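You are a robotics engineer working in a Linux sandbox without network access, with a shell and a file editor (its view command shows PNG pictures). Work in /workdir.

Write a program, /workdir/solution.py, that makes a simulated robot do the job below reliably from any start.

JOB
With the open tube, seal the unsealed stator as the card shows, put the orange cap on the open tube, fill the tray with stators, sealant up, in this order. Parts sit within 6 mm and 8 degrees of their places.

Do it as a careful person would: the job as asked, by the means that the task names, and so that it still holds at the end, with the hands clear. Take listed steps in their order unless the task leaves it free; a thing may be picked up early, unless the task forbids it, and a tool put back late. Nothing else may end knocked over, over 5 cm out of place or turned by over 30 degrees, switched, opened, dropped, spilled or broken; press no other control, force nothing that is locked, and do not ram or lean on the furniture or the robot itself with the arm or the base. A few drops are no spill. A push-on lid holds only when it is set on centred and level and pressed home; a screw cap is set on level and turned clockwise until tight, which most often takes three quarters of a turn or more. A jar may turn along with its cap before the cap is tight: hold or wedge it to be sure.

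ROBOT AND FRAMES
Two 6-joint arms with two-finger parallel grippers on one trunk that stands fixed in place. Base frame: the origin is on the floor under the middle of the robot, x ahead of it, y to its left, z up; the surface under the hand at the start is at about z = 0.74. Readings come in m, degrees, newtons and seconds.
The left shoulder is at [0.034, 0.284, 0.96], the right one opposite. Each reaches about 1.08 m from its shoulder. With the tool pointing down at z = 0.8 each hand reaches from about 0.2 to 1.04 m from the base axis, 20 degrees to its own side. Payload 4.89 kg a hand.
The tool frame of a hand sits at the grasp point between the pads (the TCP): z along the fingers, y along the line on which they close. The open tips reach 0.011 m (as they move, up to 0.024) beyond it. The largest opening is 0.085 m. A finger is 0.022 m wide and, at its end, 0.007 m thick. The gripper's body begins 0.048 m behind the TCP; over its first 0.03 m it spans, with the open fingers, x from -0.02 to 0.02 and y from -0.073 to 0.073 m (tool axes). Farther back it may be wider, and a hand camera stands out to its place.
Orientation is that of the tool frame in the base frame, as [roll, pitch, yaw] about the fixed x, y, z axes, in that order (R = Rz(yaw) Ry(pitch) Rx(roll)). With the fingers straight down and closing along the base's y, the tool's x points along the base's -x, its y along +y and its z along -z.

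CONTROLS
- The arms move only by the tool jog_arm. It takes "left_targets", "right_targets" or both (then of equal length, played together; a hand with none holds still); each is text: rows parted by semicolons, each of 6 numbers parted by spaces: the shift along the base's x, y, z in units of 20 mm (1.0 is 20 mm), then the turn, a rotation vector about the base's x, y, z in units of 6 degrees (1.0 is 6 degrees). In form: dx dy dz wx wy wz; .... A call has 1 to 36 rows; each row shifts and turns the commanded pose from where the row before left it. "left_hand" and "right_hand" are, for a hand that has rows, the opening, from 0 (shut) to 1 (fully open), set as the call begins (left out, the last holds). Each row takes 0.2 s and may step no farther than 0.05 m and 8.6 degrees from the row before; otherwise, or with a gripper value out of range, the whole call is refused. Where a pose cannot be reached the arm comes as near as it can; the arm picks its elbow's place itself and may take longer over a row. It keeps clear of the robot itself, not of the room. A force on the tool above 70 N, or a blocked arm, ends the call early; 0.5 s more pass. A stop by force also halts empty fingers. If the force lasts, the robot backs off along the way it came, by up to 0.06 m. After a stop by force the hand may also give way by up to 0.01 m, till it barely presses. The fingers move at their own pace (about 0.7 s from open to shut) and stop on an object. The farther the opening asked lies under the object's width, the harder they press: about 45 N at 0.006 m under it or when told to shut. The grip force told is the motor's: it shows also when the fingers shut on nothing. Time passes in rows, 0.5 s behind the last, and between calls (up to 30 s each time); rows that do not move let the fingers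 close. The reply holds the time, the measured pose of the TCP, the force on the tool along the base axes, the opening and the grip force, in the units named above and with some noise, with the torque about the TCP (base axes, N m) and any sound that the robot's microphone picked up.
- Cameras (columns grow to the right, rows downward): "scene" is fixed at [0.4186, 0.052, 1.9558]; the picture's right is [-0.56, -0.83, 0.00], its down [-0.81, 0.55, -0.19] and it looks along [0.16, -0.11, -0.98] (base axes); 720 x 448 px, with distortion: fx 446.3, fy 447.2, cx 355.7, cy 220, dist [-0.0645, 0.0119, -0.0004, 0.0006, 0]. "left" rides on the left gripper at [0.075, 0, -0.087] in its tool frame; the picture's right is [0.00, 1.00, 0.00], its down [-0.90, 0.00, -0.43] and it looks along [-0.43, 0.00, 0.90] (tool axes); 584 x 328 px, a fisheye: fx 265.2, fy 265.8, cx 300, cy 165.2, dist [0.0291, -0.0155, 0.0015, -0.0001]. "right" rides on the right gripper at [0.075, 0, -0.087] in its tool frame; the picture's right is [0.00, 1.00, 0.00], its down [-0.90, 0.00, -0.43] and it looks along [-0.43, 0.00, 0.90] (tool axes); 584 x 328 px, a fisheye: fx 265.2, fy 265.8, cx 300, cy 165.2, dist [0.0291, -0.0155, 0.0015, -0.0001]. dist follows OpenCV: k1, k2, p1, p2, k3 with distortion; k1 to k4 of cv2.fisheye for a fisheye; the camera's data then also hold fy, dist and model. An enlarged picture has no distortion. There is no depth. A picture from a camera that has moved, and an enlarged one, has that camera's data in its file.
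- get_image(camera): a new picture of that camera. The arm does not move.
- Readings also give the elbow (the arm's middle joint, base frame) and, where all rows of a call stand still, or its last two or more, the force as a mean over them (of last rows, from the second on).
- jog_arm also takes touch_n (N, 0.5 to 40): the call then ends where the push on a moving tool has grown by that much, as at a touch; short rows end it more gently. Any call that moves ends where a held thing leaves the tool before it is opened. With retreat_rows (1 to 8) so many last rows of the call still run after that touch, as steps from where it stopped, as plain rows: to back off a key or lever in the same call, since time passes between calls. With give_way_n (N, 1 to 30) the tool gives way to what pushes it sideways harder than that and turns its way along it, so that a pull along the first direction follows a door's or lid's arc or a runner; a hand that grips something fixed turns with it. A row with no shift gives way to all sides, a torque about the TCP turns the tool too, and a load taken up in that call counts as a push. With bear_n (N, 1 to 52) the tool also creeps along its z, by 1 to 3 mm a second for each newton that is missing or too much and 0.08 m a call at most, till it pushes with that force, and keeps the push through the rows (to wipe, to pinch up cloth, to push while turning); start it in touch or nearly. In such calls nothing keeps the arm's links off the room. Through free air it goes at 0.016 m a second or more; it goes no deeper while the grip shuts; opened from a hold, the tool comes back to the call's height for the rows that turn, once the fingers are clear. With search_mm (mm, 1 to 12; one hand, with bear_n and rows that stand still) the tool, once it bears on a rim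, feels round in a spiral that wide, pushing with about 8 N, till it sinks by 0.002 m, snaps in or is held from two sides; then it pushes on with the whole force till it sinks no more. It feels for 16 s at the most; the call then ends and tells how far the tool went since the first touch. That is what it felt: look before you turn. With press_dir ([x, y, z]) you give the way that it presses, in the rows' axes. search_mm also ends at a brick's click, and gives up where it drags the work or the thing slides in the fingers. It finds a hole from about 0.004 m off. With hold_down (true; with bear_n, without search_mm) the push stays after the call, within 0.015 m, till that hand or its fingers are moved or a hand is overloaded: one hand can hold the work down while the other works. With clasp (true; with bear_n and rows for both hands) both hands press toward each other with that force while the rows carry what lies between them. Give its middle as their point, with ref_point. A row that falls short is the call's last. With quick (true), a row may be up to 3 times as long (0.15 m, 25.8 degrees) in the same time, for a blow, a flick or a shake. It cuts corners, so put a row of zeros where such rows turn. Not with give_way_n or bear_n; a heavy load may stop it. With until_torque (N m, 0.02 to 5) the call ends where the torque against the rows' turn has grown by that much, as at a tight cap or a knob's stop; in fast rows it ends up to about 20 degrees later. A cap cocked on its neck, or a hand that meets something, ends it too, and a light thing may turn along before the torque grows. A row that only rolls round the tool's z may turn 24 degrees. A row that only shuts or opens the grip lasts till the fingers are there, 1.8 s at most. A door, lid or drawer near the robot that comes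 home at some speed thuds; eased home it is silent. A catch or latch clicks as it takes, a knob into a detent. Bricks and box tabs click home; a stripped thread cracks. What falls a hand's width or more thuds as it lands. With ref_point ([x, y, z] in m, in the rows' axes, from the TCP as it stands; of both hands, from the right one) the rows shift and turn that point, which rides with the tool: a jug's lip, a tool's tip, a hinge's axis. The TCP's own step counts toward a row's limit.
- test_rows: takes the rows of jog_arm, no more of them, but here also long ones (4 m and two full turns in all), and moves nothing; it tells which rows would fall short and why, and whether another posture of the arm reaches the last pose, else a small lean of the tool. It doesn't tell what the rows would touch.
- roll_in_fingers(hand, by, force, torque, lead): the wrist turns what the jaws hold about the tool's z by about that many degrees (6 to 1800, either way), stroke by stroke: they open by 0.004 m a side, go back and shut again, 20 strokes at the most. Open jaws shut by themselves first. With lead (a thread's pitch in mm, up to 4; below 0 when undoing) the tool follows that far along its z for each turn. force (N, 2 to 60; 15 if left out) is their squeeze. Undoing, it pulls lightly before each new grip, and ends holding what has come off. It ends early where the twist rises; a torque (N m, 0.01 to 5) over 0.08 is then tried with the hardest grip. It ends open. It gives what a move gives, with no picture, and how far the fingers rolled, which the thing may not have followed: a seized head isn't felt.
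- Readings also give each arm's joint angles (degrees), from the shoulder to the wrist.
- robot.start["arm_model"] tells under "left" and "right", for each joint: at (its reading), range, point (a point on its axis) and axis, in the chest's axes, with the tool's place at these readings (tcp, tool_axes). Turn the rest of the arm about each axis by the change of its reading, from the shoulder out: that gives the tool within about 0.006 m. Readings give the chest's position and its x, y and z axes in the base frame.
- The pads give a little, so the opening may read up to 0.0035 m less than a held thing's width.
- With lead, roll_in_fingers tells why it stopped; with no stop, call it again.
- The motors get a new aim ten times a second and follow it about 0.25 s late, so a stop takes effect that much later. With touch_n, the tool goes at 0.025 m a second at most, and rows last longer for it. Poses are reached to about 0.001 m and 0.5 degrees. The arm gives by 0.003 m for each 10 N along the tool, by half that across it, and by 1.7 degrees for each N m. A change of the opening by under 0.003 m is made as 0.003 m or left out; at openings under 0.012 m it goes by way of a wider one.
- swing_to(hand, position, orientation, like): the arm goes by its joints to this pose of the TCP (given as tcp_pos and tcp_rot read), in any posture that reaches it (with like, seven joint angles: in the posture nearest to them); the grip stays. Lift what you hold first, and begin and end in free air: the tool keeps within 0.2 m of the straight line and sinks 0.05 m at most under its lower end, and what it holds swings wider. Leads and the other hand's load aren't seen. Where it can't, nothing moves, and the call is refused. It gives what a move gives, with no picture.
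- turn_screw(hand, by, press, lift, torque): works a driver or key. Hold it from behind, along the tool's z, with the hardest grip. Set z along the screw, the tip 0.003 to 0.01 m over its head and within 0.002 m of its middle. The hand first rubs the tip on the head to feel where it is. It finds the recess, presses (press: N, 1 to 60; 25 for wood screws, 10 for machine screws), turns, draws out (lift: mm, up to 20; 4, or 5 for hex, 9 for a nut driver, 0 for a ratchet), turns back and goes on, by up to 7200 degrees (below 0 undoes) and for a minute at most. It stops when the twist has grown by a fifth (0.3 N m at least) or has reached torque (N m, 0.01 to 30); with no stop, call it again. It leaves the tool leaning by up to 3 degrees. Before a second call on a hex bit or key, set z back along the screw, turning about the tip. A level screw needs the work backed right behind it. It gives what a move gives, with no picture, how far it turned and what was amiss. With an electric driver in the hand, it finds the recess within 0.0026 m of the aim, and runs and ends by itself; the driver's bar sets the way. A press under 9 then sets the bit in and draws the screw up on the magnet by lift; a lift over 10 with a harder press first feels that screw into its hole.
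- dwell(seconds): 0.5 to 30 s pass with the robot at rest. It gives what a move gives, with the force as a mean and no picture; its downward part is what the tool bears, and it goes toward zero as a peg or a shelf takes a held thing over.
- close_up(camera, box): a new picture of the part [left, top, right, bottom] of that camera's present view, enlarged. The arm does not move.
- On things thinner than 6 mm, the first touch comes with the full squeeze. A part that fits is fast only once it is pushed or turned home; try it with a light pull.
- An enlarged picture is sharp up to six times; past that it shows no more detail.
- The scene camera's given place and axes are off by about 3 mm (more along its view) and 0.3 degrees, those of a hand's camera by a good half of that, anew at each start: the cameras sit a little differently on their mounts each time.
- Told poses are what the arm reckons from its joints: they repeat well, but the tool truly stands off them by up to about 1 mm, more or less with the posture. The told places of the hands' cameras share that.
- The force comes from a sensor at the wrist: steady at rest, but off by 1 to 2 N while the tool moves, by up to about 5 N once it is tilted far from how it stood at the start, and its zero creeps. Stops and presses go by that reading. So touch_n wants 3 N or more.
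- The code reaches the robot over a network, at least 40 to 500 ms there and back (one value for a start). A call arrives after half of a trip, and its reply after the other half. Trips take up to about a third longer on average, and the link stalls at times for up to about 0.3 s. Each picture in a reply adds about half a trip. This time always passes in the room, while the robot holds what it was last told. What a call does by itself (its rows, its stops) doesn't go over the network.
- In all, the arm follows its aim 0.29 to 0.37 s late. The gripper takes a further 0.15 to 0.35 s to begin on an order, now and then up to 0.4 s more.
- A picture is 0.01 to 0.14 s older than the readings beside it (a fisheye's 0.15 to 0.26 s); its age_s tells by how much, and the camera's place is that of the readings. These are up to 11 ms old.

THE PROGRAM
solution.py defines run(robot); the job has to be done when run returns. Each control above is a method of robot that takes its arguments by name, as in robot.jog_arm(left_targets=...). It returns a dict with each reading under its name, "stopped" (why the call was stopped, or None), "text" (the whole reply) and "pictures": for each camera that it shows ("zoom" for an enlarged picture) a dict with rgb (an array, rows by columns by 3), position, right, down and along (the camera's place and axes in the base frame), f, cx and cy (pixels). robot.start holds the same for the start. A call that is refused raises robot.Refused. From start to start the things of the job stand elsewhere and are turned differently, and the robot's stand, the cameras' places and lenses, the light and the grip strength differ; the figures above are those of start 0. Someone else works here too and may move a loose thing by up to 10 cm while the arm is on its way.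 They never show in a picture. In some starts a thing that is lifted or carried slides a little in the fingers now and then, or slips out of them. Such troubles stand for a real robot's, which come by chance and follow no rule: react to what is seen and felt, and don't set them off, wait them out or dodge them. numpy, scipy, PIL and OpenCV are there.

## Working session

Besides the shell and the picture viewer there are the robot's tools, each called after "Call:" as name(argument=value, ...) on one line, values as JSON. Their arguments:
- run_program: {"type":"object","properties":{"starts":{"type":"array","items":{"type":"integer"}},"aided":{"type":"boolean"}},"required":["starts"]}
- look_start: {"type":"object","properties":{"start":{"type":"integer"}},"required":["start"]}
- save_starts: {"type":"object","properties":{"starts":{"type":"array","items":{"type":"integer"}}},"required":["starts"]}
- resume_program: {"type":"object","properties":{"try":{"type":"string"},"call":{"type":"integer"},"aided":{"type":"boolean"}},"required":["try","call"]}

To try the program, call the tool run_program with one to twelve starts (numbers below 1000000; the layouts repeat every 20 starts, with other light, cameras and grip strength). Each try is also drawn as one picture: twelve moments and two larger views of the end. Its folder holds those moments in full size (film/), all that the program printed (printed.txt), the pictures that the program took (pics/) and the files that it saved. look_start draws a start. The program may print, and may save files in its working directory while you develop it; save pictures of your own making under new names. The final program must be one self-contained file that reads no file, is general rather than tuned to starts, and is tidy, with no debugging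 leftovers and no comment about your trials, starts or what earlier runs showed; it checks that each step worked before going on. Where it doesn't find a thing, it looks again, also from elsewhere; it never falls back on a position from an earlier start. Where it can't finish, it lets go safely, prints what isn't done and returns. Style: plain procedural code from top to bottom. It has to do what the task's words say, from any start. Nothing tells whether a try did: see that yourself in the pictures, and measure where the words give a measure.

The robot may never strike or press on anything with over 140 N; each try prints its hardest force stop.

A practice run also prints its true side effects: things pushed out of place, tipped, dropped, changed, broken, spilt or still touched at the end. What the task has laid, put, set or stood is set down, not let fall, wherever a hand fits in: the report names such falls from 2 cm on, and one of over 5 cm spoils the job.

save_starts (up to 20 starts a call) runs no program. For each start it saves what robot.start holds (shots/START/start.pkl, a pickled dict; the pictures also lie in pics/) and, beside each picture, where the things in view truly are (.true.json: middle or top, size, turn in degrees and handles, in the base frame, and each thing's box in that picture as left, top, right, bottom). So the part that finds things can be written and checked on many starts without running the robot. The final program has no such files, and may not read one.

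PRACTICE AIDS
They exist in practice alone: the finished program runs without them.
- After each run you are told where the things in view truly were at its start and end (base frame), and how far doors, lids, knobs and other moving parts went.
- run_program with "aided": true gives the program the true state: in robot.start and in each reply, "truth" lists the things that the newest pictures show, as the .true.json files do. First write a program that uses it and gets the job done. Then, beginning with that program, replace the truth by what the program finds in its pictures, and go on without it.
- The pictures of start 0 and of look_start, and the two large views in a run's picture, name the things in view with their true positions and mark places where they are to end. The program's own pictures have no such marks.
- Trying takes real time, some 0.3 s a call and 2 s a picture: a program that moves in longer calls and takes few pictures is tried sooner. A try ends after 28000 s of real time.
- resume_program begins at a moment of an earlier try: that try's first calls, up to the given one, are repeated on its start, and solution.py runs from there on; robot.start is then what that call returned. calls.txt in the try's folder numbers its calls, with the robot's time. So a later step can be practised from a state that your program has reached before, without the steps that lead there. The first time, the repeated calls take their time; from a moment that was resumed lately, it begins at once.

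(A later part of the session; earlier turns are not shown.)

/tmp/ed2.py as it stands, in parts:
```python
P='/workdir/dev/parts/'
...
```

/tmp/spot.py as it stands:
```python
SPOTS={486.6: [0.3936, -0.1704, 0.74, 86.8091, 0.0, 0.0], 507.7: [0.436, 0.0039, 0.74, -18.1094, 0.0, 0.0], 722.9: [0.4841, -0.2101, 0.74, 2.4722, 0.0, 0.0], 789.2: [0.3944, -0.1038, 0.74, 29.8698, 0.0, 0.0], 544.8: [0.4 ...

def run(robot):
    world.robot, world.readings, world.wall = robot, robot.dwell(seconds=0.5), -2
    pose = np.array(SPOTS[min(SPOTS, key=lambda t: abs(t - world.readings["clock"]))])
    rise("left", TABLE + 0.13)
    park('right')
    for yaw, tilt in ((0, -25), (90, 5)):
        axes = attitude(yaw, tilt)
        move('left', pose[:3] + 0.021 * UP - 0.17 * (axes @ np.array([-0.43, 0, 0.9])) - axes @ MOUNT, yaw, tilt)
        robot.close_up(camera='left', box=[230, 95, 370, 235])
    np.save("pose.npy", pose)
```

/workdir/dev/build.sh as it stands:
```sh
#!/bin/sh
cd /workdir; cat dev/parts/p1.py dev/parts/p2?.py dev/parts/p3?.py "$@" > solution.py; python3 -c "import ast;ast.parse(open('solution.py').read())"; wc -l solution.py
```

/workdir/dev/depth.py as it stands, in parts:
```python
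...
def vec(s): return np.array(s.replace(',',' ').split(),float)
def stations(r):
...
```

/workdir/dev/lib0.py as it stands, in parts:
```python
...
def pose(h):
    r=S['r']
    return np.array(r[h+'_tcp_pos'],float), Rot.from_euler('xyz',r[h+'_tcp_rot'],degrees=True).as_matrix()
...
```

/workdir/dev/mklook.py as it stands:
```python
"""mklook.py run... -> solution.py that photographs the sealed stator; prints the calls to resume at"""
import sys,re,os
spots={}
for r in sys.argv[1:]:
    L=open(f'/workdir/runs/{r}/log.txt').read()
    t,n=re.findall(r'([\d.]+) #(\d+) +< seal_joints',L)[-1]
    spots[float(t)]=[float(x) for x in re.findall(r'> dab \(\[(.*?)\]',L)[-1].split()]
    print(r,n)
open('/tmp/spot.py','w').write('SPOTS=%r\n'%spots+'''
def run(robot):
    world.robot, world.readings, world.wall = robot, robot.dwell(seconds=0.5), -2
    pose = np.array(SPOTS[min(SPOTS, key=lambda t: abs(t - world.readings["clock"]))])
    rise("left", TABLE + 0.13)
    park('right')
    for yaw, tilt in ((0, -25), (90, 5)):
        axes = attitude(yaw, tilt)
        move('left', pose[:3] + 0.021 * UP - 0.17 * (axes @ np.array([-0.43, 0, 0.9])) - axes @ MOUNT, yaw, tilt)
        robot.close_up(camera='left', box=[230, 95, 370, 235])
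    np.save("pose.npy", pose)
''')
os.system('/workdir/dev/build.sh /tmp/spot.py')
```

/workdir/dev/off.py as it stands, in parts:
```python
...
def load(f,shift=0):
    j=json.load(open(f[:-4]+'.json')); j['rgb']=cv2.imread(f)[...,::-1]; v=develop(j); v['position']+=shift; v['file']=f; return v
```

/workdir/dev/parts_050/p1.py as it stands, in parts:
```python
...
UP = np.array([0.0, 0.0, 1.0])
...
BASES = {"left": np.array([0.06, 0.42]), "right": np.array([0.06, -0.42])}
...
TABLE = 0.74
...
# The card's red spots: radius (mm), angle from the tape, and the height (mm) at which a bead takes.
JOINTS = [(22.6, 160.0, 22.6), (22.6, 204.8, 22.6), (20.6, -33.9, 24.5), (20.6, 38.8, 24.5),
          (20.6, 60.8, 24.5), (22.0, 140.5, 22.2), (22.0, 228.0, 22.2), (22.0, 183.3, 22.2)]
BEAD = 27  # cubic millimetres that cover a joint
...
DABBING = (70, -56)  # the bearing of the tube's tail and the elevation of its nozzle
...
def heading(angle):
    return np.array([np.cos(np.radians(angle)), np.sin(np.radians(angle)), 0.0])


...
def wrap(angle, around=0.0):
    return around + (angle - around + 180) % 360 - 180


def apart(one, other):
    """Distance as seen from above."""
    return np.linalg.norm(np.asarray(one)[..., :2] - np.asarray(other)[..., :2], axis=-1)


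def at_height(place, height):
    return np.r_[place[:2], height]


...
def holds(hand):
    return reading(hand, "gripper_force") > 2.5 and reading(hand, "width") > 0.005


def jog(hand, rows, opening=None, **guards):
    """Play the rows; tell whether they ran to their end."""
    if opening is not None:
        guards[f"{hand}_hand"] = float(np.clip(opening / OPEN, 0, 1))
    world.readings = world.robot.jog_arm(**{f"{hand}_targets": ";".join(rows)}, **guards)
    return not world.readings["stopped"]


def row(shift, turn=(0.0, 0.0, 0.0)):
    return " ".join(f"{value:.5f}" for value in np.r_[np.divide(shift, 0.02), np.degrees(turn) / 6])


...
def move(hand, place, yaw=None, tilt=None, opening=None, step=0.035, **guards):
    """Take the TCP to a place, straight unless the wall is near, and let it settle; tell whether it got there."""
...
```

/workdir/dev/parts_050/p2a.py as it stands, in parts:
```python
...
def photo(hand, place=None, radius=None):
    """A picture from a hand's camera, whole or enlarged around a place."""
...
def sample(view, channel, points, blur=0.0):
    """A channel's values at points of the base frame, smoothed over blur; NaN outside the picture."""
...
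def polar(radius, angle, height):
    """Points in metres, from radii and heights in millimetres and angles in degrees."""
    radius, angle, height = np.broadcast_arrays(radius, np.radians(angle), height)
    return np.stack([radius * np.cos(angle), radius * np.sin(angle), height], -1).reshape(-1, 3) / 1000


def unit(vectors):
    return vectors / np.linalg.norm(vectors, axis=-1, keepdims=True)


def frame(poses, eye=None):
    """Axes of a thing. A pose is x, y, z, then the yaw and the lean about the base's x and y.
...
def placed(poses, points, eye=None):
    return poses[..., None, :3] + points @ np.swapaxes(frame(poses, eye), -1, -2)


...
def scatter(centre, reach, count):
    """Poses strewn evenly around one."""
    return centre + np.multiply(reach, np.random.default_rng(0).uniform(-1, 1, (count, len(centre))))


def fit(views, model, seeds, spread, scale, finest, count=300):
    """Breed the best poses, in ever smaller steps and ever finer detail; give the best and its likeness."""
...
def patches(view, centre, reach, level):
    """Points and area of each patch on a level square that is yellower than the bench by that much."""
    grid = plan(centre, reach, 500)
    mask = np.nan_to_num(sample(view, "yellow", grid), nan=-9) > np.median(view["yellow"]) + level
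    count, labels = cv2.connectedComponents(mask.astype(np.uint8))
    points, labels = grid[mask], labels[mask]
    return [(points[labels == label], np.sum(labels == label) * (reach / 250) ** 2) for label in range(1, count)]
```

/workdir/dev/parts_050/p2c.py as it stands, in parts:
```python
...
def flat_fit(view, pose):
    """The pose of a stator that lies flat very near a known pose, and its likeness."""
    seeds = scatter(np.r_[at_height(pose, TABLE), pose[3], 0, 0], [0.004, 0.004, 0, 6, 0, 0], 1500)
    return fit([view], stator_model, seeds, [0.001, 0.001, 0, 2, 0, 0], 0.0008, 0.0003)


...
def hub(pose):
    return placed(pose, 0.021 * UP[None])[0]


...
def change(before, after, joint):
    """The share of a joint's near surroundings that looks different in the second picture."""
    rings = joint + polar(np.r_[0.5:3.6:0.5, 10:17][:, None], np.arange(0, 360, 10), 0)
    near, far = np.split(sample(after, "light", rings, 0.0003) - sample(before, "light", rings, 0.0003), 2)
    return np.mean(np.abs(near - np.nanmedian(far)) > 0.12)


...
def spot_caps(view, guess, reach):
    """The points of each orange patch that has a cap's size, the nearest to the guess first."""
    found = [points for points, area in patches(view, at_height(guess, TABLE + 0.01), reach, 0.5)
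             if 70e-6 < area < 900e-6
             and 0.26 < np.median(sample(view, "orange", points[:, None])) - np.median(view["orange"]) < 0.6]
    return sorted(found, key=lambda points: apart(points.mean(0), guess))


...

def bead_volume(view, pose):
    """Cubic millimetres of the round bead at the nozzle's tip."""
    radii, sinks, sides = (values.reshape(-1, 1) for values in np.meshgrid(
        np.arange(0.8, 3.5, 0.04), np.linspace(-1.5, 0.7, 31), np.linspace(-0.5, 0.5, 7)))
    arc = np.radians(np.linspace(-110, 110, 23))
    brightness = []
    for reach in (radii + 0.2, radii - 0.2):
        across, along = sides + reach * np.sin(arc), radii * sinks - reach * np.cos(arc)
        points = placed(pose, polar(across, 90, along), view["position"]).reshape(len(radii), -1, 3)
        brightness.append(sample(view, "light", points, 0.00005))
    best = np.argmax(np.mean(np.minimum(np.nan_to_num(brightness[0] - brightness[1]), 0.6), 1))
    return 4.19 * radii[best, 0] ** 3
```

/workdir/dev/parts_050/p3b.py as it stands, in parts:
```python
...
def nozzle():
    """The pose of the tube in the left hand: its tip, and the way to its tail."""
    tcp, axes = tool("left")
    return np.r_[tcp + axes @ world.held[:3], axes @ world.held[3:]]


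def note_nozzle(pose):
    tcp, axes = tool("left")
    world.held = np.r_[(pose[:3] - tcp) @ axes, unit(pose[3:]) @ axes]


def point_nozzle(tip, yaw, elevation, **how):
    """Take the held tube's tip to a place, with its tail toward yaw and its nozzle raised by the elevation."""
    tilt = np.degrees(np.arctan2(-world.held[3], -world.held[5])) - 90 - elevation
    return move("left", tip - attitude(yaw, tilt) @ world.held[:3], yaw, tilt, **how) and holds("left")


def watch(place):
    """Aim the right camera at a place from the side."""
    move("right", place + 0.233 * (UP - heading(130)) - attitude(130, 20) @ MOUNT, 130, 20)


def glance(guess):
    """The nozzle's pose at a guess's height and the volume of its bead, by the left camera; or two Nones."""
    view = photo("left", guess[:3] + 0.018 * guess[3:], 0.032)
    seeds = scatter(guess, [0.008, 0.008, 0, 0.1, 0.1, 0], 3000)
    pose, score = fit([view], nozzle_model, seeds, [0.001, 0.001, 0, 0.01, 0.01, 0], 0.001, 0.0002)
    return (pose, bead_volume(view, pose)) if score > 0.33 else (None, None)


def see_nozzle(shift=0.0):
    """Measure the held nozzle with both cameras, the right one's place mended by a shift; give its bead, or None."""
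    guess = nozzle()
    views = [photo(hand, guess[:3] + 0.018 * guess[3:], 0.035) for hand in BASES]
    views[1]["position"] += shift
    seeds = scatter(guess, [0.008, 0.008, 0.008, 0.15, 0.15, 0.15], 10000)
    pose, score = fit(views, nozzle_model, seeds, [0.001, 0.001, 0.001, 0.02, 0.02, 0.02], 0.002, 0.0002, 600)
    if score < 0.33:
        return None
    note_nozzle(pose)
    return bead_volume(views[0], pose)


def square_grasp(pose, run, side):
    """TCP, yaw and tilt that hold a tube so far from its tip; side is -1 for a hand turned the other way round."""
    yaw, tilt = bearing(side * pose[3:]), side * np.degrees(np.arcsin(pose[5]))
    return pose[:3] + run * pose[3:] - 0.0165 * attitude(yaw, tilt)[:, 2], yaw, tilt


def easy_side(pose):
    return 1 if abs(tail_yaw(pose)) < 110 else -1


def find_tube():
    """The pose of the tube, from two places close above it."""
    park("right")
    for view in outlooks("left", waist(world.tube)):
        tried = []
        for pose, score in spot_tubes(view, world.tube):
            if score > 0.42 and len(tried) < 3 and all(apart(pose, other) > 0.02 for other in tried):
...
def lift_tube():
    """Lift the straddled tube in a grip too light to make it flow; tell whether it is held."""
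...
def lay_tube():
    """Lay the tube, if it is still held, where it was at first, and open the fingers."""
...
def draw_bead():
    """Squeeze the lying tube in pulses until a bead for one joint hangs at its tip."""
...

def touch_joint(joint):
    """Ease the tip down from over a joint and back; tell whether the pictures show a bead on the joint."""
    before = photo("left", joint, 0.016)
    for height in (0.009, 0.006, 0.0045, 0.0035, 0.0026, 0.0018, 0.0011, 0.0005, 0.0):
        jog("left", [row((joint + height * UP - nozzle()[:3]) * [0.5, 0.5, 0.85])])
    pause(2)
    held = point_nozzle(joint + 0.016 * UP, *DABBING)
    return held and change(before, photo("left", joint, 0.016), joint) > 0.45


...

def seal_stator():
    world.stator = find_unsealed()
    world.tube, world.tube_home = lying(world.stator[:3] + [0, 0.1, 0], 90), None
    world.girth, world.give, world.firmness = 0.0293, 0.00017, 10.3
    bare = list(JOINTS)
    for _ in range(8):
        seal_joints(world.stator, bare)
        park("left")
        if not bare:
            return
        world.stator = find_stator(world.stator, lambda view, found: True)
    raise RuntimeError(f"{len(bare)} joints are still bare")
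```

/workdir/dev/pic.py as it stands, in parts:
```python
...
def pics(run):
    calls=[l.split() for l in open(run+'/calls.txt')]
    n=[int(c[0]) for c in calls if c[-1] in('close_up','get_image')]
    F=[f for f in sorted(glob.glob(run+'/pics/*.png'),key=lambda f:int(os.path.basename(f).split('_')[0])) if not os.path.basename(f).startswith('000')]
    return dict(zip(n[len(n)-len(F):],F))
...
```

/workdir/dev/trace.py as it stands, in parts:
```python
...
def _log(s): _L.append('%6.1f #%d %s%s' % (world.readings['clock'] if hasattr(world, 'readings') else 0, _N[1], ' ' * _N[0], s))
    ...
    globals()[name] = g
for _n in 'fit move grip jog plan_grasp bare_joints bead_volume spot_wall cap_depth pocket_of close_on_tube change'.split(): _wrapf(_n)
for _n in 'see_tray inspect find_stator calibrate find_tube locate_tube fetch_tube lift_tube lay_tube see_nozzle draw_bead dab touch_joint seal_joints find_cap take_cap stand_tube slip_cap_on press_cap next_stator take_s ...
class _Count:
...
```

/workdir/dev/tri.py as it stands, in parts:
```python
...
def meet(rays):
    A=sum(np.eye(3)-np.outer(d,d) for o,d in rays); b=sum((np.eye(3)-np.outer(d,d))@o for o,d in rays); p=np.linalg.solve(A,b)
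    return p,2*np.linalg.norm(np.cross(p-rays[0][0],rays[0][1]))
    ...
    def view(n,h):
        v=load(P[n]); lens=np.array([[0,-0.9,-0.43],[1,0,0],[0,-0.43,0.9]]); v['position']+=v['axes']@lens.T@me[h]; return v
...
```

```bash
cd /workdir && cat /tmp/ed2.py; cat >> /tmp/newf.py <<'EOF'
EOF
cat > /tmp/newf.py <<'EOF'
def sight_bead(view, pose):
    """The middle and the volume (cubic millimetres) of the round bead at a nozzle's tip, as far off as that tip."""
    axes = frame(np.r_[pose[:3], pose[:3] - view["position"]], pose[:3] + pose[3:])
    arc = polar(1, np.linspace(65, 295, 24), 0) @ axes.T
    best, reach = np.array([0, 0, 2.15]), np.array([3, 1.5, 1.35])
    for _ in range(3):
        beads = scatter(best, reach, 20000)
        middles = pose[:3] + beads[:, :2] @ axes[:, :2].T / 1000
        outer, inner = (sample(view, "light", middles[:, None] + (beads[:, 2, None, None] + gap) * arc, 0.00005)
                        for gap in (0.25, -0.25))
        index = np.argmax(np.mean(np.minimum(np.nan_to_num(outer - inner), 0.9), 1))
        best, reach = beads[index], reach / 4
    return middles[index], 4.19 * best[2] ** 3


def neck_run(view, pose):
    """How many millimetres from a nozzle's tip the picture shows its dark cone to meet the white neck."""
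    runs = np.arange(28, 46, 0.1)
    profile = sample(view, "light", placed(pose, polar(5, 0, runs), view["position"]), 0.0003)
    return runs[np.argmax(np.nan_to_num(np.diff(profile)))]
EOF
cat > /tmp/t.py <<'EOF'
import sys
argv0=sys.argv; sys.argv=['x']
exec(open('/workdir/dev/tri.py').read()); exec(open('/tmp/newf.py').read())
for r in argv0[1:]:
    S=stations(r); E=[]; V=[]; N=[]
    for s in S[:9]:
        sh=(s['stator']-s['wit'])[:3]; s['R']['position']+=sh
        B=[sight_bead(s[k],s['pose']) for k in 'LR']
        p,gap=meet([(s[k]['position'],unit(b[0]-s[k]['position'])) for k,b in zip('LR',B)])
        E.append(np.r_[M@(p-s['pose'][:3]),gap]*1000); V.append('%.0f/%.0f/%.0f'%(bead_volume(s['L'],s['pose']),B[0][1],B[1][1])); N.append('%.1f'%neck_run(s['L'],np.r_[p,s['pose'][3:]]))
    print(r[-3:],np.median(E,0).round(1),np.std(E,0).round(1),*V,'|',*N)
# volumes at glances
for r in argv0[1:4]:
    run='/workdir/runs/'+r; L=open(run+'/log.txt').read(); P=pics(run); o=[]
    for m in list(re.finditer(r'#(\d+) +fit nozzle_model \(\[(.*?)\],(.*?)\)\n.*< bead_volume (.*)\n(?!.*see_nozzle)',L))[:22]:
        o.append('%.0f/%.0f'%(float(m[4]),sight_bead(load(P[int(m[1])]),vec(m[2]))[1]))
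    print(*o)
EOF
time python3 /tmp/t.py 050_start{123,116,119,121,117,118,120,122}; grep -h "< change" runs/050_*/log.txt | awk '{printf "%.2f ", $NF}'
```

```text
P='/workdir/dev/parts/'
def S(f,a,b):
    s=open(P+f).read(); assert s.count(a)==1,(f,a,s.count(a)); open(P+f,'w').write(s.replace(a,b))
def B(f,a,z,b):
    s=open(P+f).read(); i=s.index(a); j=s.index(z,i) if z else len(s); open(P+f,'w').write(s[:i]+b+s[j:])
123 [ 0.7  0.3 -1.4  0.9] [0.3 0.1 0.2 0.2] 36/34/38 34/35/37 32/36/36 28/29/31 28/29/31 30/33/38 32/35/39 32/37/40 | 38.4 38.5 38.7 38.5 38.4 38.5 38.5 38.4
116 [ 0.1  0.  -0.4  0.5] [0.1 0.1 0.1 0.1] 30/30/28 34/35/35 38/39/37 30/35/29 30/32/30 40/44/42 45/45/48 28/33/30 40/40/36 | 38.2 38.2 38.3 38.4 38.2 38.3 38.3 38.2 38.3
119 [ 0.2  0.3 -1.3  0.7] [0.2 0.1 0.3 0.2] 30/30/31 45/45/46 45/43/42 36/37/38 36/35/36 28/29/32 28/28/31 32/32/31 36/35/35 | 38.8 38.9 39.3 39.1 38.5 38.7 38.4 38.7 38.3
121 [-0.4 -0.1 -0.4  0.1] [0.2 0.1 0.2 0.1] 30/28/32 30/33/30 28/27/29 36/36/39 38/37/39 55/54/55 36/37/36 28/27/31 | 38.5 38.6 38.2 38.5 38.6 38.8 38.5 38.3
117 [ 0.7  0.3 -1.3  1.3] [0.2 0.1 0.3 0.2] 30/32/37 34/35/42 40/40/45 32/35/40 28/31/31 64/72/73 47/50/56 42/45/50 | 38.2 38.3 38.5 38.4 38.3 38.8 38.6 38.5
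118 [-0.6  0.  -0.2  0.2] [0.2 0.1 0.2 0.1] 36/33/37 30/34/31 28/30/28 47/44/47 42/45/45 28/30/32 40/39/40 42/40/42 | 38.4 38.2 38.2 38.5 38.5 38.3 38.5 38.4
120 [ 0.2  0.1 -0.8  0.7] [0.6 0.2 0.3 0.1] 28/31/35 38/39/42 30/30/31 36/39/35 34/33/34 32/34/34 47/51/53 36/38/36 | 38.2 38.4 38.4 39.5 38.5 38.7 38.9 38.6
122 [ 0.6  0.2 -0.8  0.7] [0.1 0.1 0.2 0.2] 38/37/40 28/32/30 34/37/36 38/35/36 40/40/43 38/38/38 34/38/37 30/33/36 30/31/30 | 38.3 38.1 38.3 38.3 38.3 38.2 38.3 38.2 38.3
3/4 3/4 5/8 16/15 26/28 36/40 3/4 3/4 2/3 14/15 36/36 3/4 2/4 14/18 34/39 2/4 3/4 20/22 28/34 2/4 3/3 3/4
3/3 3/3 16/19 30/35 3/3 3/3 36/34 2/3 3/3 26/27 38/37 2/4 3/3 30/29 3/3 3/4 34/36 3/3 3/3 42/42 3/3 3/4
3/0 3/0 18/0 36/11 30/8 30/8 2/63 4/1 50/17 3/1 4/1 24/0 50/13 2/1 3/36 18/0 36/1 36/0 2/35 3/0 32/10 3/1
0.79 0.80 0.93 0.95 0.91 0.78 0.40 0.73 0.69 0.89 0.87 0.96 0.94 0.76 0.78 0.81 0.56 0.85 0.93 0.94 0.95 0.87 0.62 0.88 0.86 0.81 0.82 0.94 0.94 0.83 0.61 0.36 0.59 0.48 0.90 0.85 0.96 0.94 0.85 0.79 0.82 0.64 0.86 0.91 0.91 0.98 0.95 0.88 0.90 0.81 0.87 0.83 0.94 0.97 0.88 0.38 0.73 0.74 0.90 0.90 0.68 0.94 0.94 0.78 0.75 0.73 0.70 
real	0m34.329s
user	0m41.572s
sys	0m1.215s
```

```bash
cd /workdir && cat > /tmp/e.py <<'EOF'
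exec(open('/tmp/ed2.py').read())
B('p2c.py','def bead_volume(',None,open('/tmp/newf.py').read())
B('p2c.py','    found = [points for points, area in patches(view, at_height(guess, TABLE + 0.01)','    return sorted(found, key=lambda points','''    found = [points for points, area in patches(view, at_height(guess, TABLE + 0.01), reach, 0.4)
             if 50e-6 < area < 900e-6
             and 0.25 < np.percentile(sample(view, "orange", points[:, None]), 85) - np.median(view["orange"]) < 0.6]
''')
S('p3b.py','return (pose, bead_volume(view, pose)) if','return (pose, sight_bead(view, pose)[1]) if')
B('p3b.py','def see_nozzle(','def square_grasp','''def see_nozzle(shift=0.0):
    """Measure the held nozzle with both cameras, the right one's place mended by a shift; give the pictures or None."""
    guess = nozzle()
    views = [photo(hand, guess[:3] + 0.018 * guess[3:], 0.035) for hand in BASES]
    views[1]["position"] += shift
    seeds = scatter(guess, [0.008, 0.008, 0.008, 0.15, 0.15, 0.15], 10000)
    pose, score = fit(views, nozzle_model, seeds, [0.001, 0.001, 0.001, 0.02, 0.02, 0.02], 0.002, 0.0002, 600)
    if score < 0.33:
        return None
    note_nozzle(pose)
    return views


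def see_bead(shift):
    """Take the bead's middle as the held tube's tip; give its volume and the run from there to the neck."""
    views = see_nozzle(shift)
    if views is None:
        return 0, None
    (near, volume), (far, _) = (sight_bead(view, nozzle()) for view in views)
    left, right = (view["position"] for view in views)
    depths = np.linalg.lstsq(np.column_stack([near - left, right - far]), right - left, rcond=None)[0]
    middle = left + depths[0] * (near - left)
    if np.linalg.norm(middle - nozzle()[:3]) > 0.004:
        return 0, None
    note_nozzle(np.r_[middle, nozzle()[3:]])
    return volume, neck_run(views[0], nozzle())


''')
B('p3b.py','def touch_joint(','def seal_stator','''def touch_joint(aim):
    """Bring the bead right over its aim, lower it straight down, let it run off, and draw the nozzle back."""
    for _ in range(5):
        miss = aim + 0.007 * UP - nozzle()[:3]
        if np.linalg.norm(miss * [1, 1, 0.3]) > 0.0004:
            jog("left", [row(miss * [0.7, 0.7, 1])])
    for height in (0.002, 0.0007, 0.0):
        jog("left", [row(min(aim[2] + height - nozzle()[2], 0) * UP / 3)] * 3)
    pause(2)
    point_nozzle(aim + 0.016 * UP, *DABBING)


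def dab(stator, witnessed, aim):
    """Set the held tube's bead on a joint; tell whether it is there, or give None if the stator has moved."""
    station = at_height(stator[:3] + 0.055 * heading(90), TABLE + 0.04)
    volume, neck = see_bead((stator - witnessed)[:3]) if point_nozzle(station, *DABBING) else (0, None)
    if volume < 0.7 * BEAD or not point_nozzle(aim + 0.016 * UP, *DABBING):
        return False
    found, score = flat_fit(photo("right", hub(stator), 0.045), witnessed)
    moved = score < 0.3 or apart(found, witnessed) > 0.001 or abs(wrap(found[3] - witnessed[3])) > 3
    before = photo("left", aim + 0.025 * UP, 0.045)
    if moved or abs(neck_run(before, nozzle()) - neck) > 0.7:
        point_nozzle(station, *DABBING)
        return None if moved else False
    touch_joint(aim)
    after = photo("left", aim + 0.025 * UP, 0.045)
    steady = holds("left") and abs(neck_run(after, nozzle()) - neck) < 2
    shows = change(before, after, aim) > 0.45
    left_over = glance(nozzle())[1] if point_nozzle(station, *DABBING) else None
    return shows if left_over is None else volume - left_over > 0.65 * BEAD and (shows or steady)


def seal_joints(stator, bare):
    """Put a bead on each joint in the list and strike it off; stop early if the stator has moved."""
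    watched = hub(stator)
    watch(watched)
    move("left", hub(stator) + 0.039 * heading(DABBING[0]) + 0.098 * UP, DABBING[0], 22)
    sightings = [flat_fit(photo(hand, hub(stator), 0.045), stator) for hand in BASES]
    (stator, _), (witnessed, _) = sightings
    misses = 0
    while bare and misses < 4 and min(score for _, score in sightings) > 0.3:
        draw_bead()
        watch(watched)
        # The sealant lands under the nozzle's mouth, a little behind the bead's middle.
        aim = placed(stator, polar(*bare[0]))[0] - 0.0011 * heading(DABBING[0]) - 0.0005 * misses * UP
        sealed = lift_tube() and dab(stator, witnessed, aim)
        lay_tube()
        if sealed is None:
            return
        misses = 0 if sealed else misses + 1
        if sealed:
            bare.pop(0)


''')
S('p1.py','''(22.6, 160.0, 22.6), (22.6, 204.8, 22.6), (20.6, -33.9, 24.5), (20.6, 38.8, 24.5),
          (20.6, 60.8, 24.5), (22.0, 140.5, 22.2), (22.0, 228.0, 22.2), (22.0, 183.3, 22.2)]''','''(22.6, 160.0, 22.3), (22.6, 204.8, 22.3), (20.6, -33.9, 24.2), (20.6, 38.8, 24.2),
          (20.6, 60.8, 24.2), (22.0, 140.5, 21.9), (22.0, 228.0, 21.9), (22.0, 183.3, 21.9)]''')
EOF
python3 /tmp/e.py && sed -i 's/bare_joints bead_volume spot_wall/bare_joints sight_bead neck_run spot_wall/; s/lay_tube see_nozzle draw_bead/lay_tube see_nozzle see_bead draw_bead/' dev/trace.py && cat > dev/x_seal.py <<'EOF'

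_pause = pause
def pause(s):
    _pause(s); _log('TIP %s' % nozzle()[:3])
def cap_tube(): pass
def fill_tray(): pass
EOF
dev/build.sh dev/x_seal.py dev/trace.py
```

```text
1261 solution.py
```

Call:
run_program(starts=[123,116,119,117,121])

```text
start 123: the program ran to its end; ended at 456 s after 298 calls; force stops 0; side effects: none; picture: runs/063_start123/film.png
truly, at the start (base frame, m): open tube middle [0.496, 0.051, 0.75], turned -80.0 degrees; unsealed stator middle [0.487, -0.155, 0.753], turned -94.0 degrees; taped stator middle [0.517, 0.279, 0.753], turned 64.0 degrees; taped stator middle [0.644, 0.216, 0.753], turned -84.0 degrees; taped stator middle [0.906, 0.233, 0.753], turned 61.0 degrees; taped stator middle [0.615, 0.486, 0.753], turned -20.0 degrees; taped stator middle [0.662, 0.336, 0.753], turned -40.0 degrees; taped stator middle [0.855, 0.406, 0.753], turned 88.0 degrees; taped stator middle [0.625, -0.418, 0.753], turned 130.0 degrees; taped stator middle [0.811, -0.385, 0.753], turned 104.0 degrees; taped stator middle [0.838, -0.536, 0.753], turned -93.0 degrees; taped stator middle [0.495, -0.599, 0.753], turned -95.0 degrees; taped stator middle [0.668, -0.544, 0.753], turned -112.0 degrees; orange cap middle [0.525, -0.256, 0.76], turned -84.0 degrees; batch stator tray middle [0.76, -0.08, 0.758], turned 0.0 degrees; white plug middle [0.615, 0.58, 0.746], turned 90.0 degrees
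truly, at the end (base frame, m): open tube middle [0.495, 0.05, 0.75], turned -80.0 degrees; unsealed stator middle [0.487, -0.155, 0.753], turned -94.0 degrees; taped stator middle [0.517, 0.279, 0.753], turned 64.0 degrees; taped stator middle [0.644, 0.216, 0.753], turned -84.0 degrees; taped stator middle [0.906, 0.233, 0.753], turned 61.0 degrees; taped stator middle [0.615, 0.486, 0.753], turned -20.0 degrees; taped stator middle [0.662, 0.336, 0.753], turned -40.0 degrees; taped stator middle [0.855, 0.406, 0.753], turned 88.0 degrees; taped stator middle [0.625, -0.418, 0.753], turned 130.0 degrees; taped stator middle [0.811, -0.385, 0.753], turned 104.0 degrees; taped stator middle [0.838, -0.536, 0.753], turned -93.0 degrees; taped stator middle [0.495, -0.599, 0.753], turned -95.0 degrees; taped stator middle [0.668, -0.544, 0.753], turned -112.0 degrees; orange cap middle [0.525, -0.256, 0.76], turned -84.0 degrees; batch stator tray middle [0.76, -0.08, 0.758], turned 0.0 degrees; yellow plug middle [0.485, 0.58, 0.746], turned 90.0 degrees

start 116: the program ran to its end; ended at 433 s after 258 calls; force stops 0; side effects: none; picture: runs/063_start116/film.png
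truly, at the start (base frame, m): open tube middle [0.431, 0.009, 0.75], turned -88.0 degrees; unsealed stator middle [0.392, -0.171, 0.753], turned 87.0 degrees; taped stator middle [0.404, 0.177, 0.753], turned 107.0 degrees; taped stator middle [0.608, 0.188, 0.753], turned -145.0 degrees; taped stator middle [0.811, 0.195, 0.753], turned 154.0 degrees; taped stator middle [0.408, 0.346, 0.753], turned -159.0 degrees; taped stator middle [0.567, 0.338, 0.753], turned -91.0 degrees; taped stator middle [0.676, 0.37, 0.753], turned 154.0 degrees; taped stator middle [0.453, -0.438, 0.753], turned -174.0 degrees; taped stator middle [0.585, -0.456, 0.753], turned 98.0 degrees; taped stator middle [0.727, -0.485, 0.753], turned 89.0 degrees; taped stator middle [0.396, -0.592, 0.753], turned -42.0 degrees; taped stator middle [0.585, -0.59, 0.753], turned -150.0 degrees; orange cap middle [0.42, -0.298, 0.76], turned -92.0 degrees; batch stator tray middle [0.66, -0.13, 0.758], turned 0.0 degrees
truly, at the end (base frame, m): open tube middle [0.422, 0.008, 0.75], turned -87.0 degrees; unsealed stator middle [0.392, -0.171, 0.753], turned 87.0 degrees; taped stator middle [0.404, 0.177, 0.753], turned 107.0 degrees; taped stator middle [0.608, 0.188, 0.753], turned -145.0 degrees; taped stator middle [0.811, 0.195, 0.753], turned 154.0 degrees; taped stator middle [0.408, 0.346, 0.753], turned -159.0 degrees; taped stator middle [0.567, 0.338, 0.753], turned -91.0 degrees; taped stator middle [0.676, 0.37, 0.753], turned 154.0 degrees; taped stator middle [0.453, -0.438, 0.753], turned -174.0 degrees; taped stator middle [0.585, -0.456, 0.753], turned 98.0 degrees; taped stator middle [0.727, -0.485, 0.753], turned 89.0 degrees; taped stator middle [0.396, -0.592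, 0.753], turned -42.0 degrees; taped stator middle [0.585, -0.59, 0.753], turned -150.0 degrees; orange cap middle [0.42, -0.298, 0.76], turned -92.0 degrees; batch stator tray middle [0.66, -0.13, 0.758], turned 0.0 degrees; yellow plug middle [0.385, 0.53, 0.746], turned 90.0 degrees

start 119: the program ran to its end; ended at 664 s after 348 calls; force stops 0; side effects: none; picture: runs/063_start119/film.png
truly, at the start (base frame, m): open tube middle [0.422, 0.09, 0.75], turned -83.0 degrees; unsealed stator middle [0.395, -0.102, 0.753], turned 30.0 degrees; taped stator middle [0.415, 0.3, 0.753], turned -53.0 degrees; taped stator middle [0.53, 0.276, 0.753], turned -88.0 degrees; taped stator middle [0.649, 0.275, 0.753], turned 66.0 degrees; taped stator middle [0.414, 0.46, 0.753], turned -156.0 degrees; taped stator middle [0.555, 0.39, 0.753], turned -35.0 degrees; taped stator middle [0.686, 0.441, 0.753], turned 48.0 degrees; taped stator middle [0.387, -0.32, 0.753], turned 73.0 degrees; taped stator middle [0.564, -0.337, 0.753], turned 22.0 degrees; taped stator middle [0.789, -0.371, 0.753], turned -34.0 degrees; taped stator middle [0.43, -0.488, 0.753], turned -63.0 degrees; taped stator middle [0.606, -0.493, 0.753], turned 33.0 degrees; orange cap middle [0.438, -0.218, 0.76], turned -87.0 degrees; batch stator tray middle [0.66, -0.03, 0.758], turned 0.0 degrees
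truly, at the end (base frame, m): open tube middle [0.421, 0.089, 0.75], turned -83.0 degrees; unsealed stator middle [0.395, -0.102, 0.753], turned 30.0 degrees; taped stator middle [0.415, 0.3, 0.753], turned -53.0 degrees; taped stator middle [0.53, 0.276, 0.753], turned -88.0 degrees; taped stator middle [0.649, 0.275, 0.753], turned 66.0 degrees; taped stator middle [0.414, 0.46, 0.753], turned -156.0 degrees; taped stator middle [0.555, 0.39, 0.753], turned -35.0 degrees; taped stator middle [0.686, 0.441, 0.753], turned 48.0 degrees; taped stator middle [0.387, -0.32, 0.753], turned 73.0 degrees; taped stator middle [0.564, -0.337, 0.753], turned 22.0 degrees; taped stator middle [0.789, -0.371, 0.753], turned -34.0 degrees; taped stator middle [0.43, -0.488, 0.753], turned -63.0 degrees; taped stator middle [0.606, -0.493, 0.753], turned 33.0 degrees; orange cap middle [0.438, -0.218, 0.76], turned -87.0 degrees; batch stator tray middle [0.66, -0.03, 0.758], turned 0.0 degrees; yellow plug middle [0.385, 0.63, 0.746], turned 90.0 degrees

start 117: the program ran to its end; ended at 596 s after 318 calls; force stops 0; side effects: none; picture: runs/063_start117/film.png
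truly, at the start (base frame, m): open tube middle [0.437, 0.172, 0.75], turned -84.0 degrees; unsealed stator middle [0.436, 0.004, 0.753], turned -18.0 degrees; taped stator middle [0.451, 0.345, 0.753], turned 137.0 degrees; taped stator middle [0.658, 0.316, 0.753], turned -82.0 degrees; taped stator middle [0.848, 0.336, 0.753], turned -28.0 degrees; taped stator middle [0.454, 0.496, 0.753], turned -71.0 degrees; taped stator middle [0.614, 0.478, 0.753], turned -30.0 degrees; taped stator middle [0.737, 0.521, 0.753], turned 76.0 degrees; taped stator middle [0.758, -0.31, 0.753], turned 52.0 degrees; taped stator middle [0.606, -0.294, 0.753], turned -56.0 degrees; taped stator middle [0.596, -0.465, 0.753], turned 108.0 degrees; taped stator middle [0.484, -0.476, 0.753], turned -173.0 degrees; taped stator middle [0.455, -0.233, 0.753], turned -102.0 degrees; orange cap middle [0.448, -0.135, 0.76], turned -88.0 degrees; batch stator tray middle [0.71, 0.02, 0.758], turned 0.0 degrees
truly, at the end (base frame, m): open tube middle [0.436, 0.172, 0.75], turned -84.0 degrees; unsealed stator middle [0.436, 0.004, 0.753], turned -18.0 degrees; taped stator middle [0.451, 0.345, 0.753], turned 137.0 degrees; taped stator middle [0.658, 0.316, 0.753], turned -82.0 degrees; taped stator middle [0.848, 0.336, 0.753], turned -28.0 degrees; taped stator middle [0.454, 0.496, 0.753], turned -71.0 degrees; taped stator middle [0.614, 0.478, 0.753], turned -30.0 degrees; taped stator middle [0.737, 0.521, 0.753], turned 76.0 degrees; taped stator middle [0.758, -0.31, 0.753], turned 52.0 degrees; taped stator middle [0.606, -0.294, 0.753], turned -56.0 degrees; taped stator middle [0.596, -0.465, 0.753], turned 108.0 degrees; taped stator middle [0.484, -0.476, 0.753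], turned -173.0 degrees; taped stator middle [0.455, -0.233, 0.753], turned -102.0 degrees; orange cap middle [0.448, -0.135, 0.76], turned -88.0 degrees; batch stator tray middle [0.71, 0.02, 0.758], turned 0.0 degrees; yellow plug middle [0.435, 0.68, 0.746], turned 90.0 degrees

start 121: the program ran to its end; ended at 406 s after 270 calls; force stops 0; side effects: none; picture: runs/063_start121/film.png
truly, at the start (base frame, m): open tube middle [0.486, -0.065, 0.75], turned -94.0 degrees; unsealed stator middle [0.505, -0.228, 0.753], turned 15.0 degrees; taped stator middle [0.537, 0.23, 0.753], turned 122.0 degrees; taped stator middle [0.676, 0.222, 0.753], turned -34.0 degrees; taped stator middle [0.852, 0.21, 0.753], turned -102.0 degrees; taped stator middle [0.517, 0.378, 0.753], turned 165.0 degrees; taped stator middle [0.692, 0.348, 0.753], turned -158.0 degrees; taped stator middle [0.889, 0.347, 0.753], turned -132.0 degrees; taped stator middle [0.501, -0.477, 0.753], turned 72.0 degrees; taped stator middle [0.645, -0.477, 0.753], turned 12.0 degrees; taped stator middle [0.94, -0.445, 0.753], turned 48.0 degrees; taped stator middle [0.547, -0.606, 0.753], turned 45.0 degrees; taped stator middle [0.76, -0.589, 0.753], turned 72.0 degrees; orange cap middle [0.442, -0.369, 0.76], turned -98.0 degrees; batch stator tray middle [0.76, -0.13, 0.758], turned 0.0 degrees
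truly, at the end (base frame, m): open tube middle [0.484, -0.064, 0.75], turned -93.0 degrees; unsealed stator middle [0.505, -0.228, 0.753], turned 15.0 degrees; taped stator middle [0.537, 0.23, 0.753], turned 122.0 degrees; taped stator middle [0.676, 0.222, 0.753], turned -34.0 degrees; taped stator middle [0.852, 0.21, 0.753], turned -102.0 degrees; taped stator middle [0.517, 0.378, 0.753], turned 165.0 degrees; taped stator middle [0.692, 0.348, 0.753], turned -158.0 degrees; taped stator middle [0.889, 0.347, 0.753], turned -132.0 degrees; taped stator middle [0.501, -0.477, 0.753], turned 72.0 degrees; taped stator middle [0.645, -0.477, 0.753], turned 12.0 degrees; taped stator middle [0.94, -0.445, 0.753], turned 48.0 degrees; taped stator middle [0.547, -0.606, 0.753], turned 45.0 degrees; taped stator middle [0.76, -0.589, 0.753], turned 72.0 degrees; orange cap middle [0.442, -0.369, 0.76], turned -98.0 degrees; batch stator tray middle [0.76, -0.13, 0.758], turned 0.0 degrees; yellow plug middle [0.485, 0.53, 0.746], turned 90.0 degrees
```

```bash
cd /workdir && cat > dev/dabl.py <<'EOF'
"""dabl.py run... -> one line per dab"""
import re,sys,numpy as np
h=lambda a:np.array([np.cos(np.radians(a)),np.sin(np.radians(a)),0]); M=np.array([h(70),h(160),[0,0,1]])
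vec=lambda s:np.array(s.split(),float)
for r in sys.argv[1:]:
    L=open(f'/workdir/runs/{r}/log.txt').read(); print(r)
    for b in re.findall(r'> dab .*?< dab \S+',L,re.S):
        aim=vec(re.findall(r'\[(.*?)\]',b)[2]); t=re.search(r'TIP \[(.*?)\]',b)
        vol=re.findall(r'< sight_bead \(.*\],(.*?)\)',b); neck=re.findall(r'< neck_run (.*)',b); ch=re.findall(r'< change (.*)',b)
        print('  ',' '.join('%4.1f'%x for x in M@(vec(t[1])-aim)*1000) if t else '-','vol',*['%.0f'%float(v) for v in vol],'neck',*neck,'ch',*[c[:4] for c in ch],'s',*[s[:4] for s in re.findall(r'fit nozzle_model .*,(.*)\)',b)],b.split()[-1])
EOF
python3 dev/dabl.py $(cd runs; ls -d 063*); python3 dev/mklook.py $(cd runs; ls -d 063*)
```

```text
063_start116
    0.2  0.1 -0.1 vol 30 31 4 neck 38.4 38.1 38.1 ch 0.69 s 0.67 0.68 True
   -0.3 -0.3 -0.5 vol 32 31 4 neck 38.4 38.7 38.3 ch 0.63 s 0.67 0.69 True
    0.2  0.3  0.1 vol 30 30 4 neck 38.3 38.6 38.1 ch 0.94 s 0.67 0.68 True
    0.1  0.1  0.8 vol 26 29 3 neck 38.4 38.7 38.6 ch 0.92 s 0.66 0.69 True
   -0.3 -0.0  0.6 vol 39 38 3 neck 38.3 38.5 38.6 ch 0.84 s 0.68 0.68 True
    0.0 -0.1 -0.4 vol 42 42 5 neck 38.4 38.5 38.1 ch 0.75 s 0.67 0.69 True
   -0.0  0.1 -0.2 vol 42 42 3 neck 38.4 38.4 38.2 ch 0.76 s 0.67 0.68 True
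    0.4  0.1 -0.2 vol 30 31 4 neck 38.4 38.2 37.9 ch 0.78 s 0.68 0.68 True
063_start117
   -0.1  0.3  0.5 vol 32 35 3 neck 38.3 38.8 38.4 ch 0.74 s 0.68 0.67 True
   -0.1  0.4 -0.3 vol 25 27 3 neck 37.8 37.7 37.7 ch 0.77 s 0.67 0.67 True
    0.0 -0.1  0.4 vol 44 45 4 neck 38.3 38.3 38 ch 0.89 s 0.68 0.67 True
    0.4  0.0  0.3 vol 26 28 3 neck 37.8 37.4 37.3 ch 0.90 s 0.67 0.68 True
   -0.1  0.4  0.4 vol 27 29 3 neck 38 37.9 38.2 ch 0.85 s 0.67 0.67 True
    0.0 -0.1  0.2 vol 35 36 4 neck 38.3 38.2 38.3 ch 0.68 s 0.68 0.68 True
    0.1  0.1 -0.4 vol 32 34 3 neck 38.2 38.5 38.4 ch 0.75 s 0.68 0.68 True
   -0.0  0.4  0.6 vol 25 28 3 neck 38 38.4 38.3 ch 0.77 s 0.68 0.67 True
063_start119
    0.1  0.5  0.3 vol 38 40 4 neck 38.9 38.9 38.4 ch 0.73 s 0.68 0.69 True
   -0.3  0.2 -0.3 vol 29 31 4 neck 38.5 38.2 38.2 ch 0.79 s 0.68 0.69 True
   - vol 26 24 neck 38.6 37.9 ch s 0.68 False
    0.3  0.2  0.1 vol 32 35 4 neck 38.9 38.6 38.6 ch 0.91 s 0.67 0.69 True
    0.2 -0.2 -0.2 vol 23 26 3 neck 38.6 38.5 39 ch 0.95 s 0.67 0.69 True
    0.0  0.5  0.0 vol 26 27 3 neck 38.4 38.3 38.2 ch 0.91 s 0.68 0.69 True
    0.0  0.0 -0.5 vol 35 39 4 neck 39 38.7 39.1 ch 0.70 s 0.67 0.69 True
   - vol 22 22 neck 38.7 43.1 ch s 0.68 False
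   - vol neck ch s False
   -0.1  0.2  0.1 vol 37 39 4 neck 38.7 38.4 37.9 ch 0.72 s 0.68 0.7 True
    0.3 -0.1 -0.3 vol 27 27 4 neck 38.6 38.7 38.1 ch 0.66 s 0.67 0.70 True
063_start121
    0.2 -0.3 -1.0 vol 35 33 4 neck 38.3 38.5 38.2 ch 0.76 s 0.65 0.68 True
    0.1 -0.2  0.5 vol 27 26 6 neck 38.3 38.2 37.9 ch 0.77 s 0.67 0.68 True
   -0.4 -0.8  0.6 vol 38 37 5 neck 38.6 38.4 38.4 ch 0.93 s 0.68 0.68 True
   -0.4  0.2  0.1 vol 27 27 4 neck 38.2 38.4 38.2 ch 0.95 s 0.67 0.68 True
   -0.3 -0.0 -0.3 vol 36 38 4 neck 38.5 38.4 38.2 ch 0.90 s 0.67 0.68 True
   -0.9 -0.0  0.5 vol 50 52 4 neck 38.7 38.9 38.4 ch 0.89 s 0.68 0.68 True
    0.4 -0.4  0.7 vol 33 32 4 neck 38.6 38.7 38.2 ch 0.89 s 0.68 0.68 True
   -0.2 -0.2  0.4 vol 45 45 4 neck 38.6 38.8 38.4 ch 0.85 s 0.67 0.68 True
063_start123
   -0.3 -0.7 -0.2 vol 27 28 3 neck 38.5 38.3 38.4 ch 0.70 s 0.68 0.67 True
   -0.3  0.1  0.0 vol 26 24 4 neck 38.3 38.5 38.4 ch 0.81 s 0.68 0.67 True
    0.0  0.5  0.9 vol 38 42 3 neck 38.5 38.6 38.6 ch 0.93 s 0.67 0.66 True
    0.2 -0.5 -0.1 vol 35 37 3 neck 38.6 38.6 38.4 ch 0.92 s 0.66 0.66 True
   -1.0 -0.5  0.0 vol 27 29 3 neck 38.5 38.4 38.3 ch 0.60 s 0.67 0.67 True
    0.5  0.2 -0.9 vol 28 31 3 neck 38.3 38.2 37.8 ch 0.87 s 0.66 0.66 True
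   -0.2 -0.3 -0.2 vol 36 41 3 neck 38.6 38.6 38.8 ch 0.73 s 0.67 0.66 True
   -0.7  0.3  0.2 vol 28 30 3 neck 38.4 38.3 38.5 ch 0.94 s 0.66 0.65 True
1216 solution.py
063_start116 256
063_start117 316
063_start119 346
063_start121 268
063_start123 296
```

Call:
resume_program(try="063_start123", call=296)

```text
start 123: the program ran to its end; ended at 463 s after 7 calls; force stops 0; side effects: none; picture: runs/064_start123/film.png
truly, at the start (base frame, m): open tube middle [0.496, 0.051, 0.75], turned -80.0 degrees; unsealed stator middle [0.487, -0.155, 0.753], turned -94.0 degrees; taped stator middle [0.517, 0.279, 0.753], turned 64.0 degrees; taped stator middle [0.644, 0.216, 0.753], turned -84.0 degrees; taped stator middle [0.906, 0.233, 0.753], turned 61.0 degrees; taped stator middle [0.615, 0.486, 0.753], turned -20.0 degrees; taped stator middle [0.662, 0.336, 0.753], turned -40.0 degrees; taped stator middle [0.855, 0.406, 0.753], turned 88.0 degrees; taped stator middle [0.625, -0.418, 0.753], turned 130.0 degrees; taped stator middle [0.811, -0.385, 0.753], turned 104.0 degrees; taped stator middle [0.838, -0.536, 0.753], turned -93.0 degrees; taped stator middle [0.495, -0.599, 0.753], turned -95.0 degrees; taped stator middle [0.668, -0.544, 0.753], turned -112.0 degrees; orange cap middle [0.525, -0.256, 0.76], turned -84.0 degrees; batch stator tray middle [0.76, -0.08, 0.758], turned 0.0 degrees; white plug middle [0.615, 0.58, 0.746], turned 90.0 degrees
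truly, at the end (base frame, m): open tube middle [0.495, 0.05, 0.75], turned -80.0 degrees; unsealed stator middle [0.487, -0.155, 0.753], turned -94.0 degrees; taped stator middle [0.517, 0.279, 0.753], turned 64.0 degrees; taped stator middle [0.644, 0.216, 0.753], turned -84.0 degrees; taped stator middle [0.906, 0.233, 0.753], turned 61.0 degrees; taped stator middle [0.615, 0.486, 0.753], turned -20.0 degrees; taped stator middle [0.662, 0.336, 0.753], turned -40.0 degrees; taped stator middle [0.855, 0.406, 0.753], turned 88.0 degrees; taped stator middle [0.625, -0.418, 0.753], turned 130.0 degrees; taped stator middle [0.811, -0.385, 0.753], turned 104.0 degrees; taped stator middle [0.838, -0.536, 0.753], turned -93.0 degrees; taped stator middle [0.495, -0.599, 0.753], turned -95.0 degrees; taped stator middle [0.668, -0.544, 0.753], turned -112.0 degrees; orange cap middle [0.525, -0.256, 0.76], turned -84.0 degrees; batch stator tray middle [0.76, -0.08, 0.758], turned 0.0 degrees
```

Call:
resume_program(try="063_start123", call=296)

```text
start 123: the program ran to its end; ended at 464 s after 7 calls; force stops 0; side effects: none; picture: runs/065_start123/film.png
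truly, at the start (base frame, m): open tube middle [0.496, 0.051, 0.75], turned -80.0 degrees; unsealed stator middle [0.487, -0.155, 0.753], turned -94.0 degrees; taped stator middle [0.517, 0.279, 0.753], turned 64.0 degrees; taped stator middle [0.644, 0.216, 0.753], turned -84.0 degrees; taped stator middle [0.906, 0.233, 0.753], turned 61.0 degrees; taped stator middle [0.615, 0.486, 0.753], turned -20.0 degrees; taped stator middle [0.662, 0.336, 0.753], turned -40.0 degrees; taped stator middle [0.855, 0.406, 0.753], turned 88.0 degrees; taped stator middle [0.625, -0.418, 0.753], turned 130.0 degrees; taped stator middle [0.811, -0.385, 0.753], turned 104.0 degrees; taped stator middle [0.838, -0.536, 0.753], turned -93.0 degrees; taped stator middle [0.495, -0.599, 0.753], turned -95.0 degrees; taped stator middle [0.668, -0.544, 0.753], turned -112.0 degrees; orange cap middle [0.525, -0.256, 0.76], turned -84.0 degrees; batch stator tray middle [0.76, -0.08, 0.758], turned 0.0 degrees; white plug middle [0.615, 0.58, 0.746], turned 90.0 degrees
truly, at the end (base frame, m): open tube middle [0.495, 0.05, 0.75], turned -80.0 degrees; unsealed stator middle [0.487, -0.155, 0.753], turned -94.0 degrees; taped stator middle [0.517, 0.279, 0.753], turned 64.0 degrees; taped stator middle [0.644, 0.216, 0.753], turned -84.0 degrees; taped stator middle [0.906, 0.233, 0.753], turned 61.0 degrees; taped stator middle [0.615, 0.486, 0.753], turned -20.0 degrees; taped stator middle [0.662, 0.336, 0.753], turned -40.0 degrees; taped stator middle [0.855, 0.406, 0.753], turned 88.0 degrees; taped stator middle [0.625, -0.418, 0.753], turned 130.0 degrees; taped stator middle [0.811, -0.385, 0.753], turned 104.0 degrees; taped stator middle [0.838, -0.536, 0.753],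 turned -93.0 degrees; taped stator middle [0.495, -0.599, 0.753], turned -95.0 degrees; taped stator middle [0.668, -0.544, 0.753], turned -112.0 degrees; orange cap middle [0.525, -0.256, 0.76], turned -84.0 degrees; batch stator tray middle [0.76, -0.08, 0.758], turned 0.0 degrees
```

Call:
resume_program(try="063_start116", call=256)

```text
start 116: the program ran to its end; ended at 443 s after 7 calls; force stops 0; side effects: pressed on wallx+ with the arm or base; picture: runs/066_start116/film.png
truly, at the start (base frame, m): open tube middle [0.431, 0.009, 0.75], turned -88.0 degrees; unsealed stator middle [0.392, -0.171, 0.753], turned 87.0 degrees; taped stator middle [0.404, 0.177, 0.753], turned 107.0 degrees; taped stator middle [0.608, 0.188, 0.753], turned -145.0 degrees; taped stator middle [0.811, 0.195, 0.753], turned 154.0 degrees; taped stator middle [0.408, 0.346, 0.753], turned -159.0 degrees; taped stator middle [0.567, 0.338, 0.753], turned -91.0 degrees; taped stator middle [0.676, 0.37, 0.753], turned 154.0 degrees; taped stator middle [0.453, -0.438, 0.753], turned -174.0 degrees; taped stator middle [0.585, -0.456, 0.753], turned 98.0 degrees; taped stator middle [0.727, -0.485, 0.753], turned 89.0 degrees; taped stator middle [0.396, -0.592, 0.753], turned -42.0 degrees; taped stator middle [0.585, -0.59, 0.753], turned -150.0 degrees; orange cap middle [0.42, -0.298, 0.76], turned -92.0 degrees; batch stator tray middle [0.66, -0.13, 0.758], turned 0.0 degrees
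truly, at the end (base frame, m): open tube middle [0.422, 0.008, 0.75], turned -87.0 degrees; unsealed stator middle [0.392, -0.171, 0.753], turned 87.0 degrees; taped stator middle [0.404, 0.177, 0.753], turned 107.0 degrees; taped stator middle [0.608, 0.188, 0.753], turned -145.0 degrees; taped stator middle [0.811, 0.195, 0.753], turned 154.0 degrees; taped stator middle [0.408, 0.346, 0.753], turned -159.0 degrees; taped stator middle [0.567, 0.338, 0.753], turned -91.0 degrees; taped stator middle [0.676, 0.37, 0.753], turned 154.0 degrees; taped stator middle [0.453, -0.438, 0.753], turned -174.0 degrees; taped stator middle [0.585, -0.456, 0.753], turned 98.0 degrees; taped stator middle [0.727, -0.485, 0.753], turned 89.0 degrees; taped stator middle [0.396, -0.592, 0.753], turned -42.0 degrees; taped stator middle [0.585, -0.59, 0.753], turned -150.0 degrees; orange cap middle [0.42, -0.298, 0.76], turned -92.0 degrees; batch stator tray middle [0.66, -0.13, 0.758], turned 0.0 degrees
```

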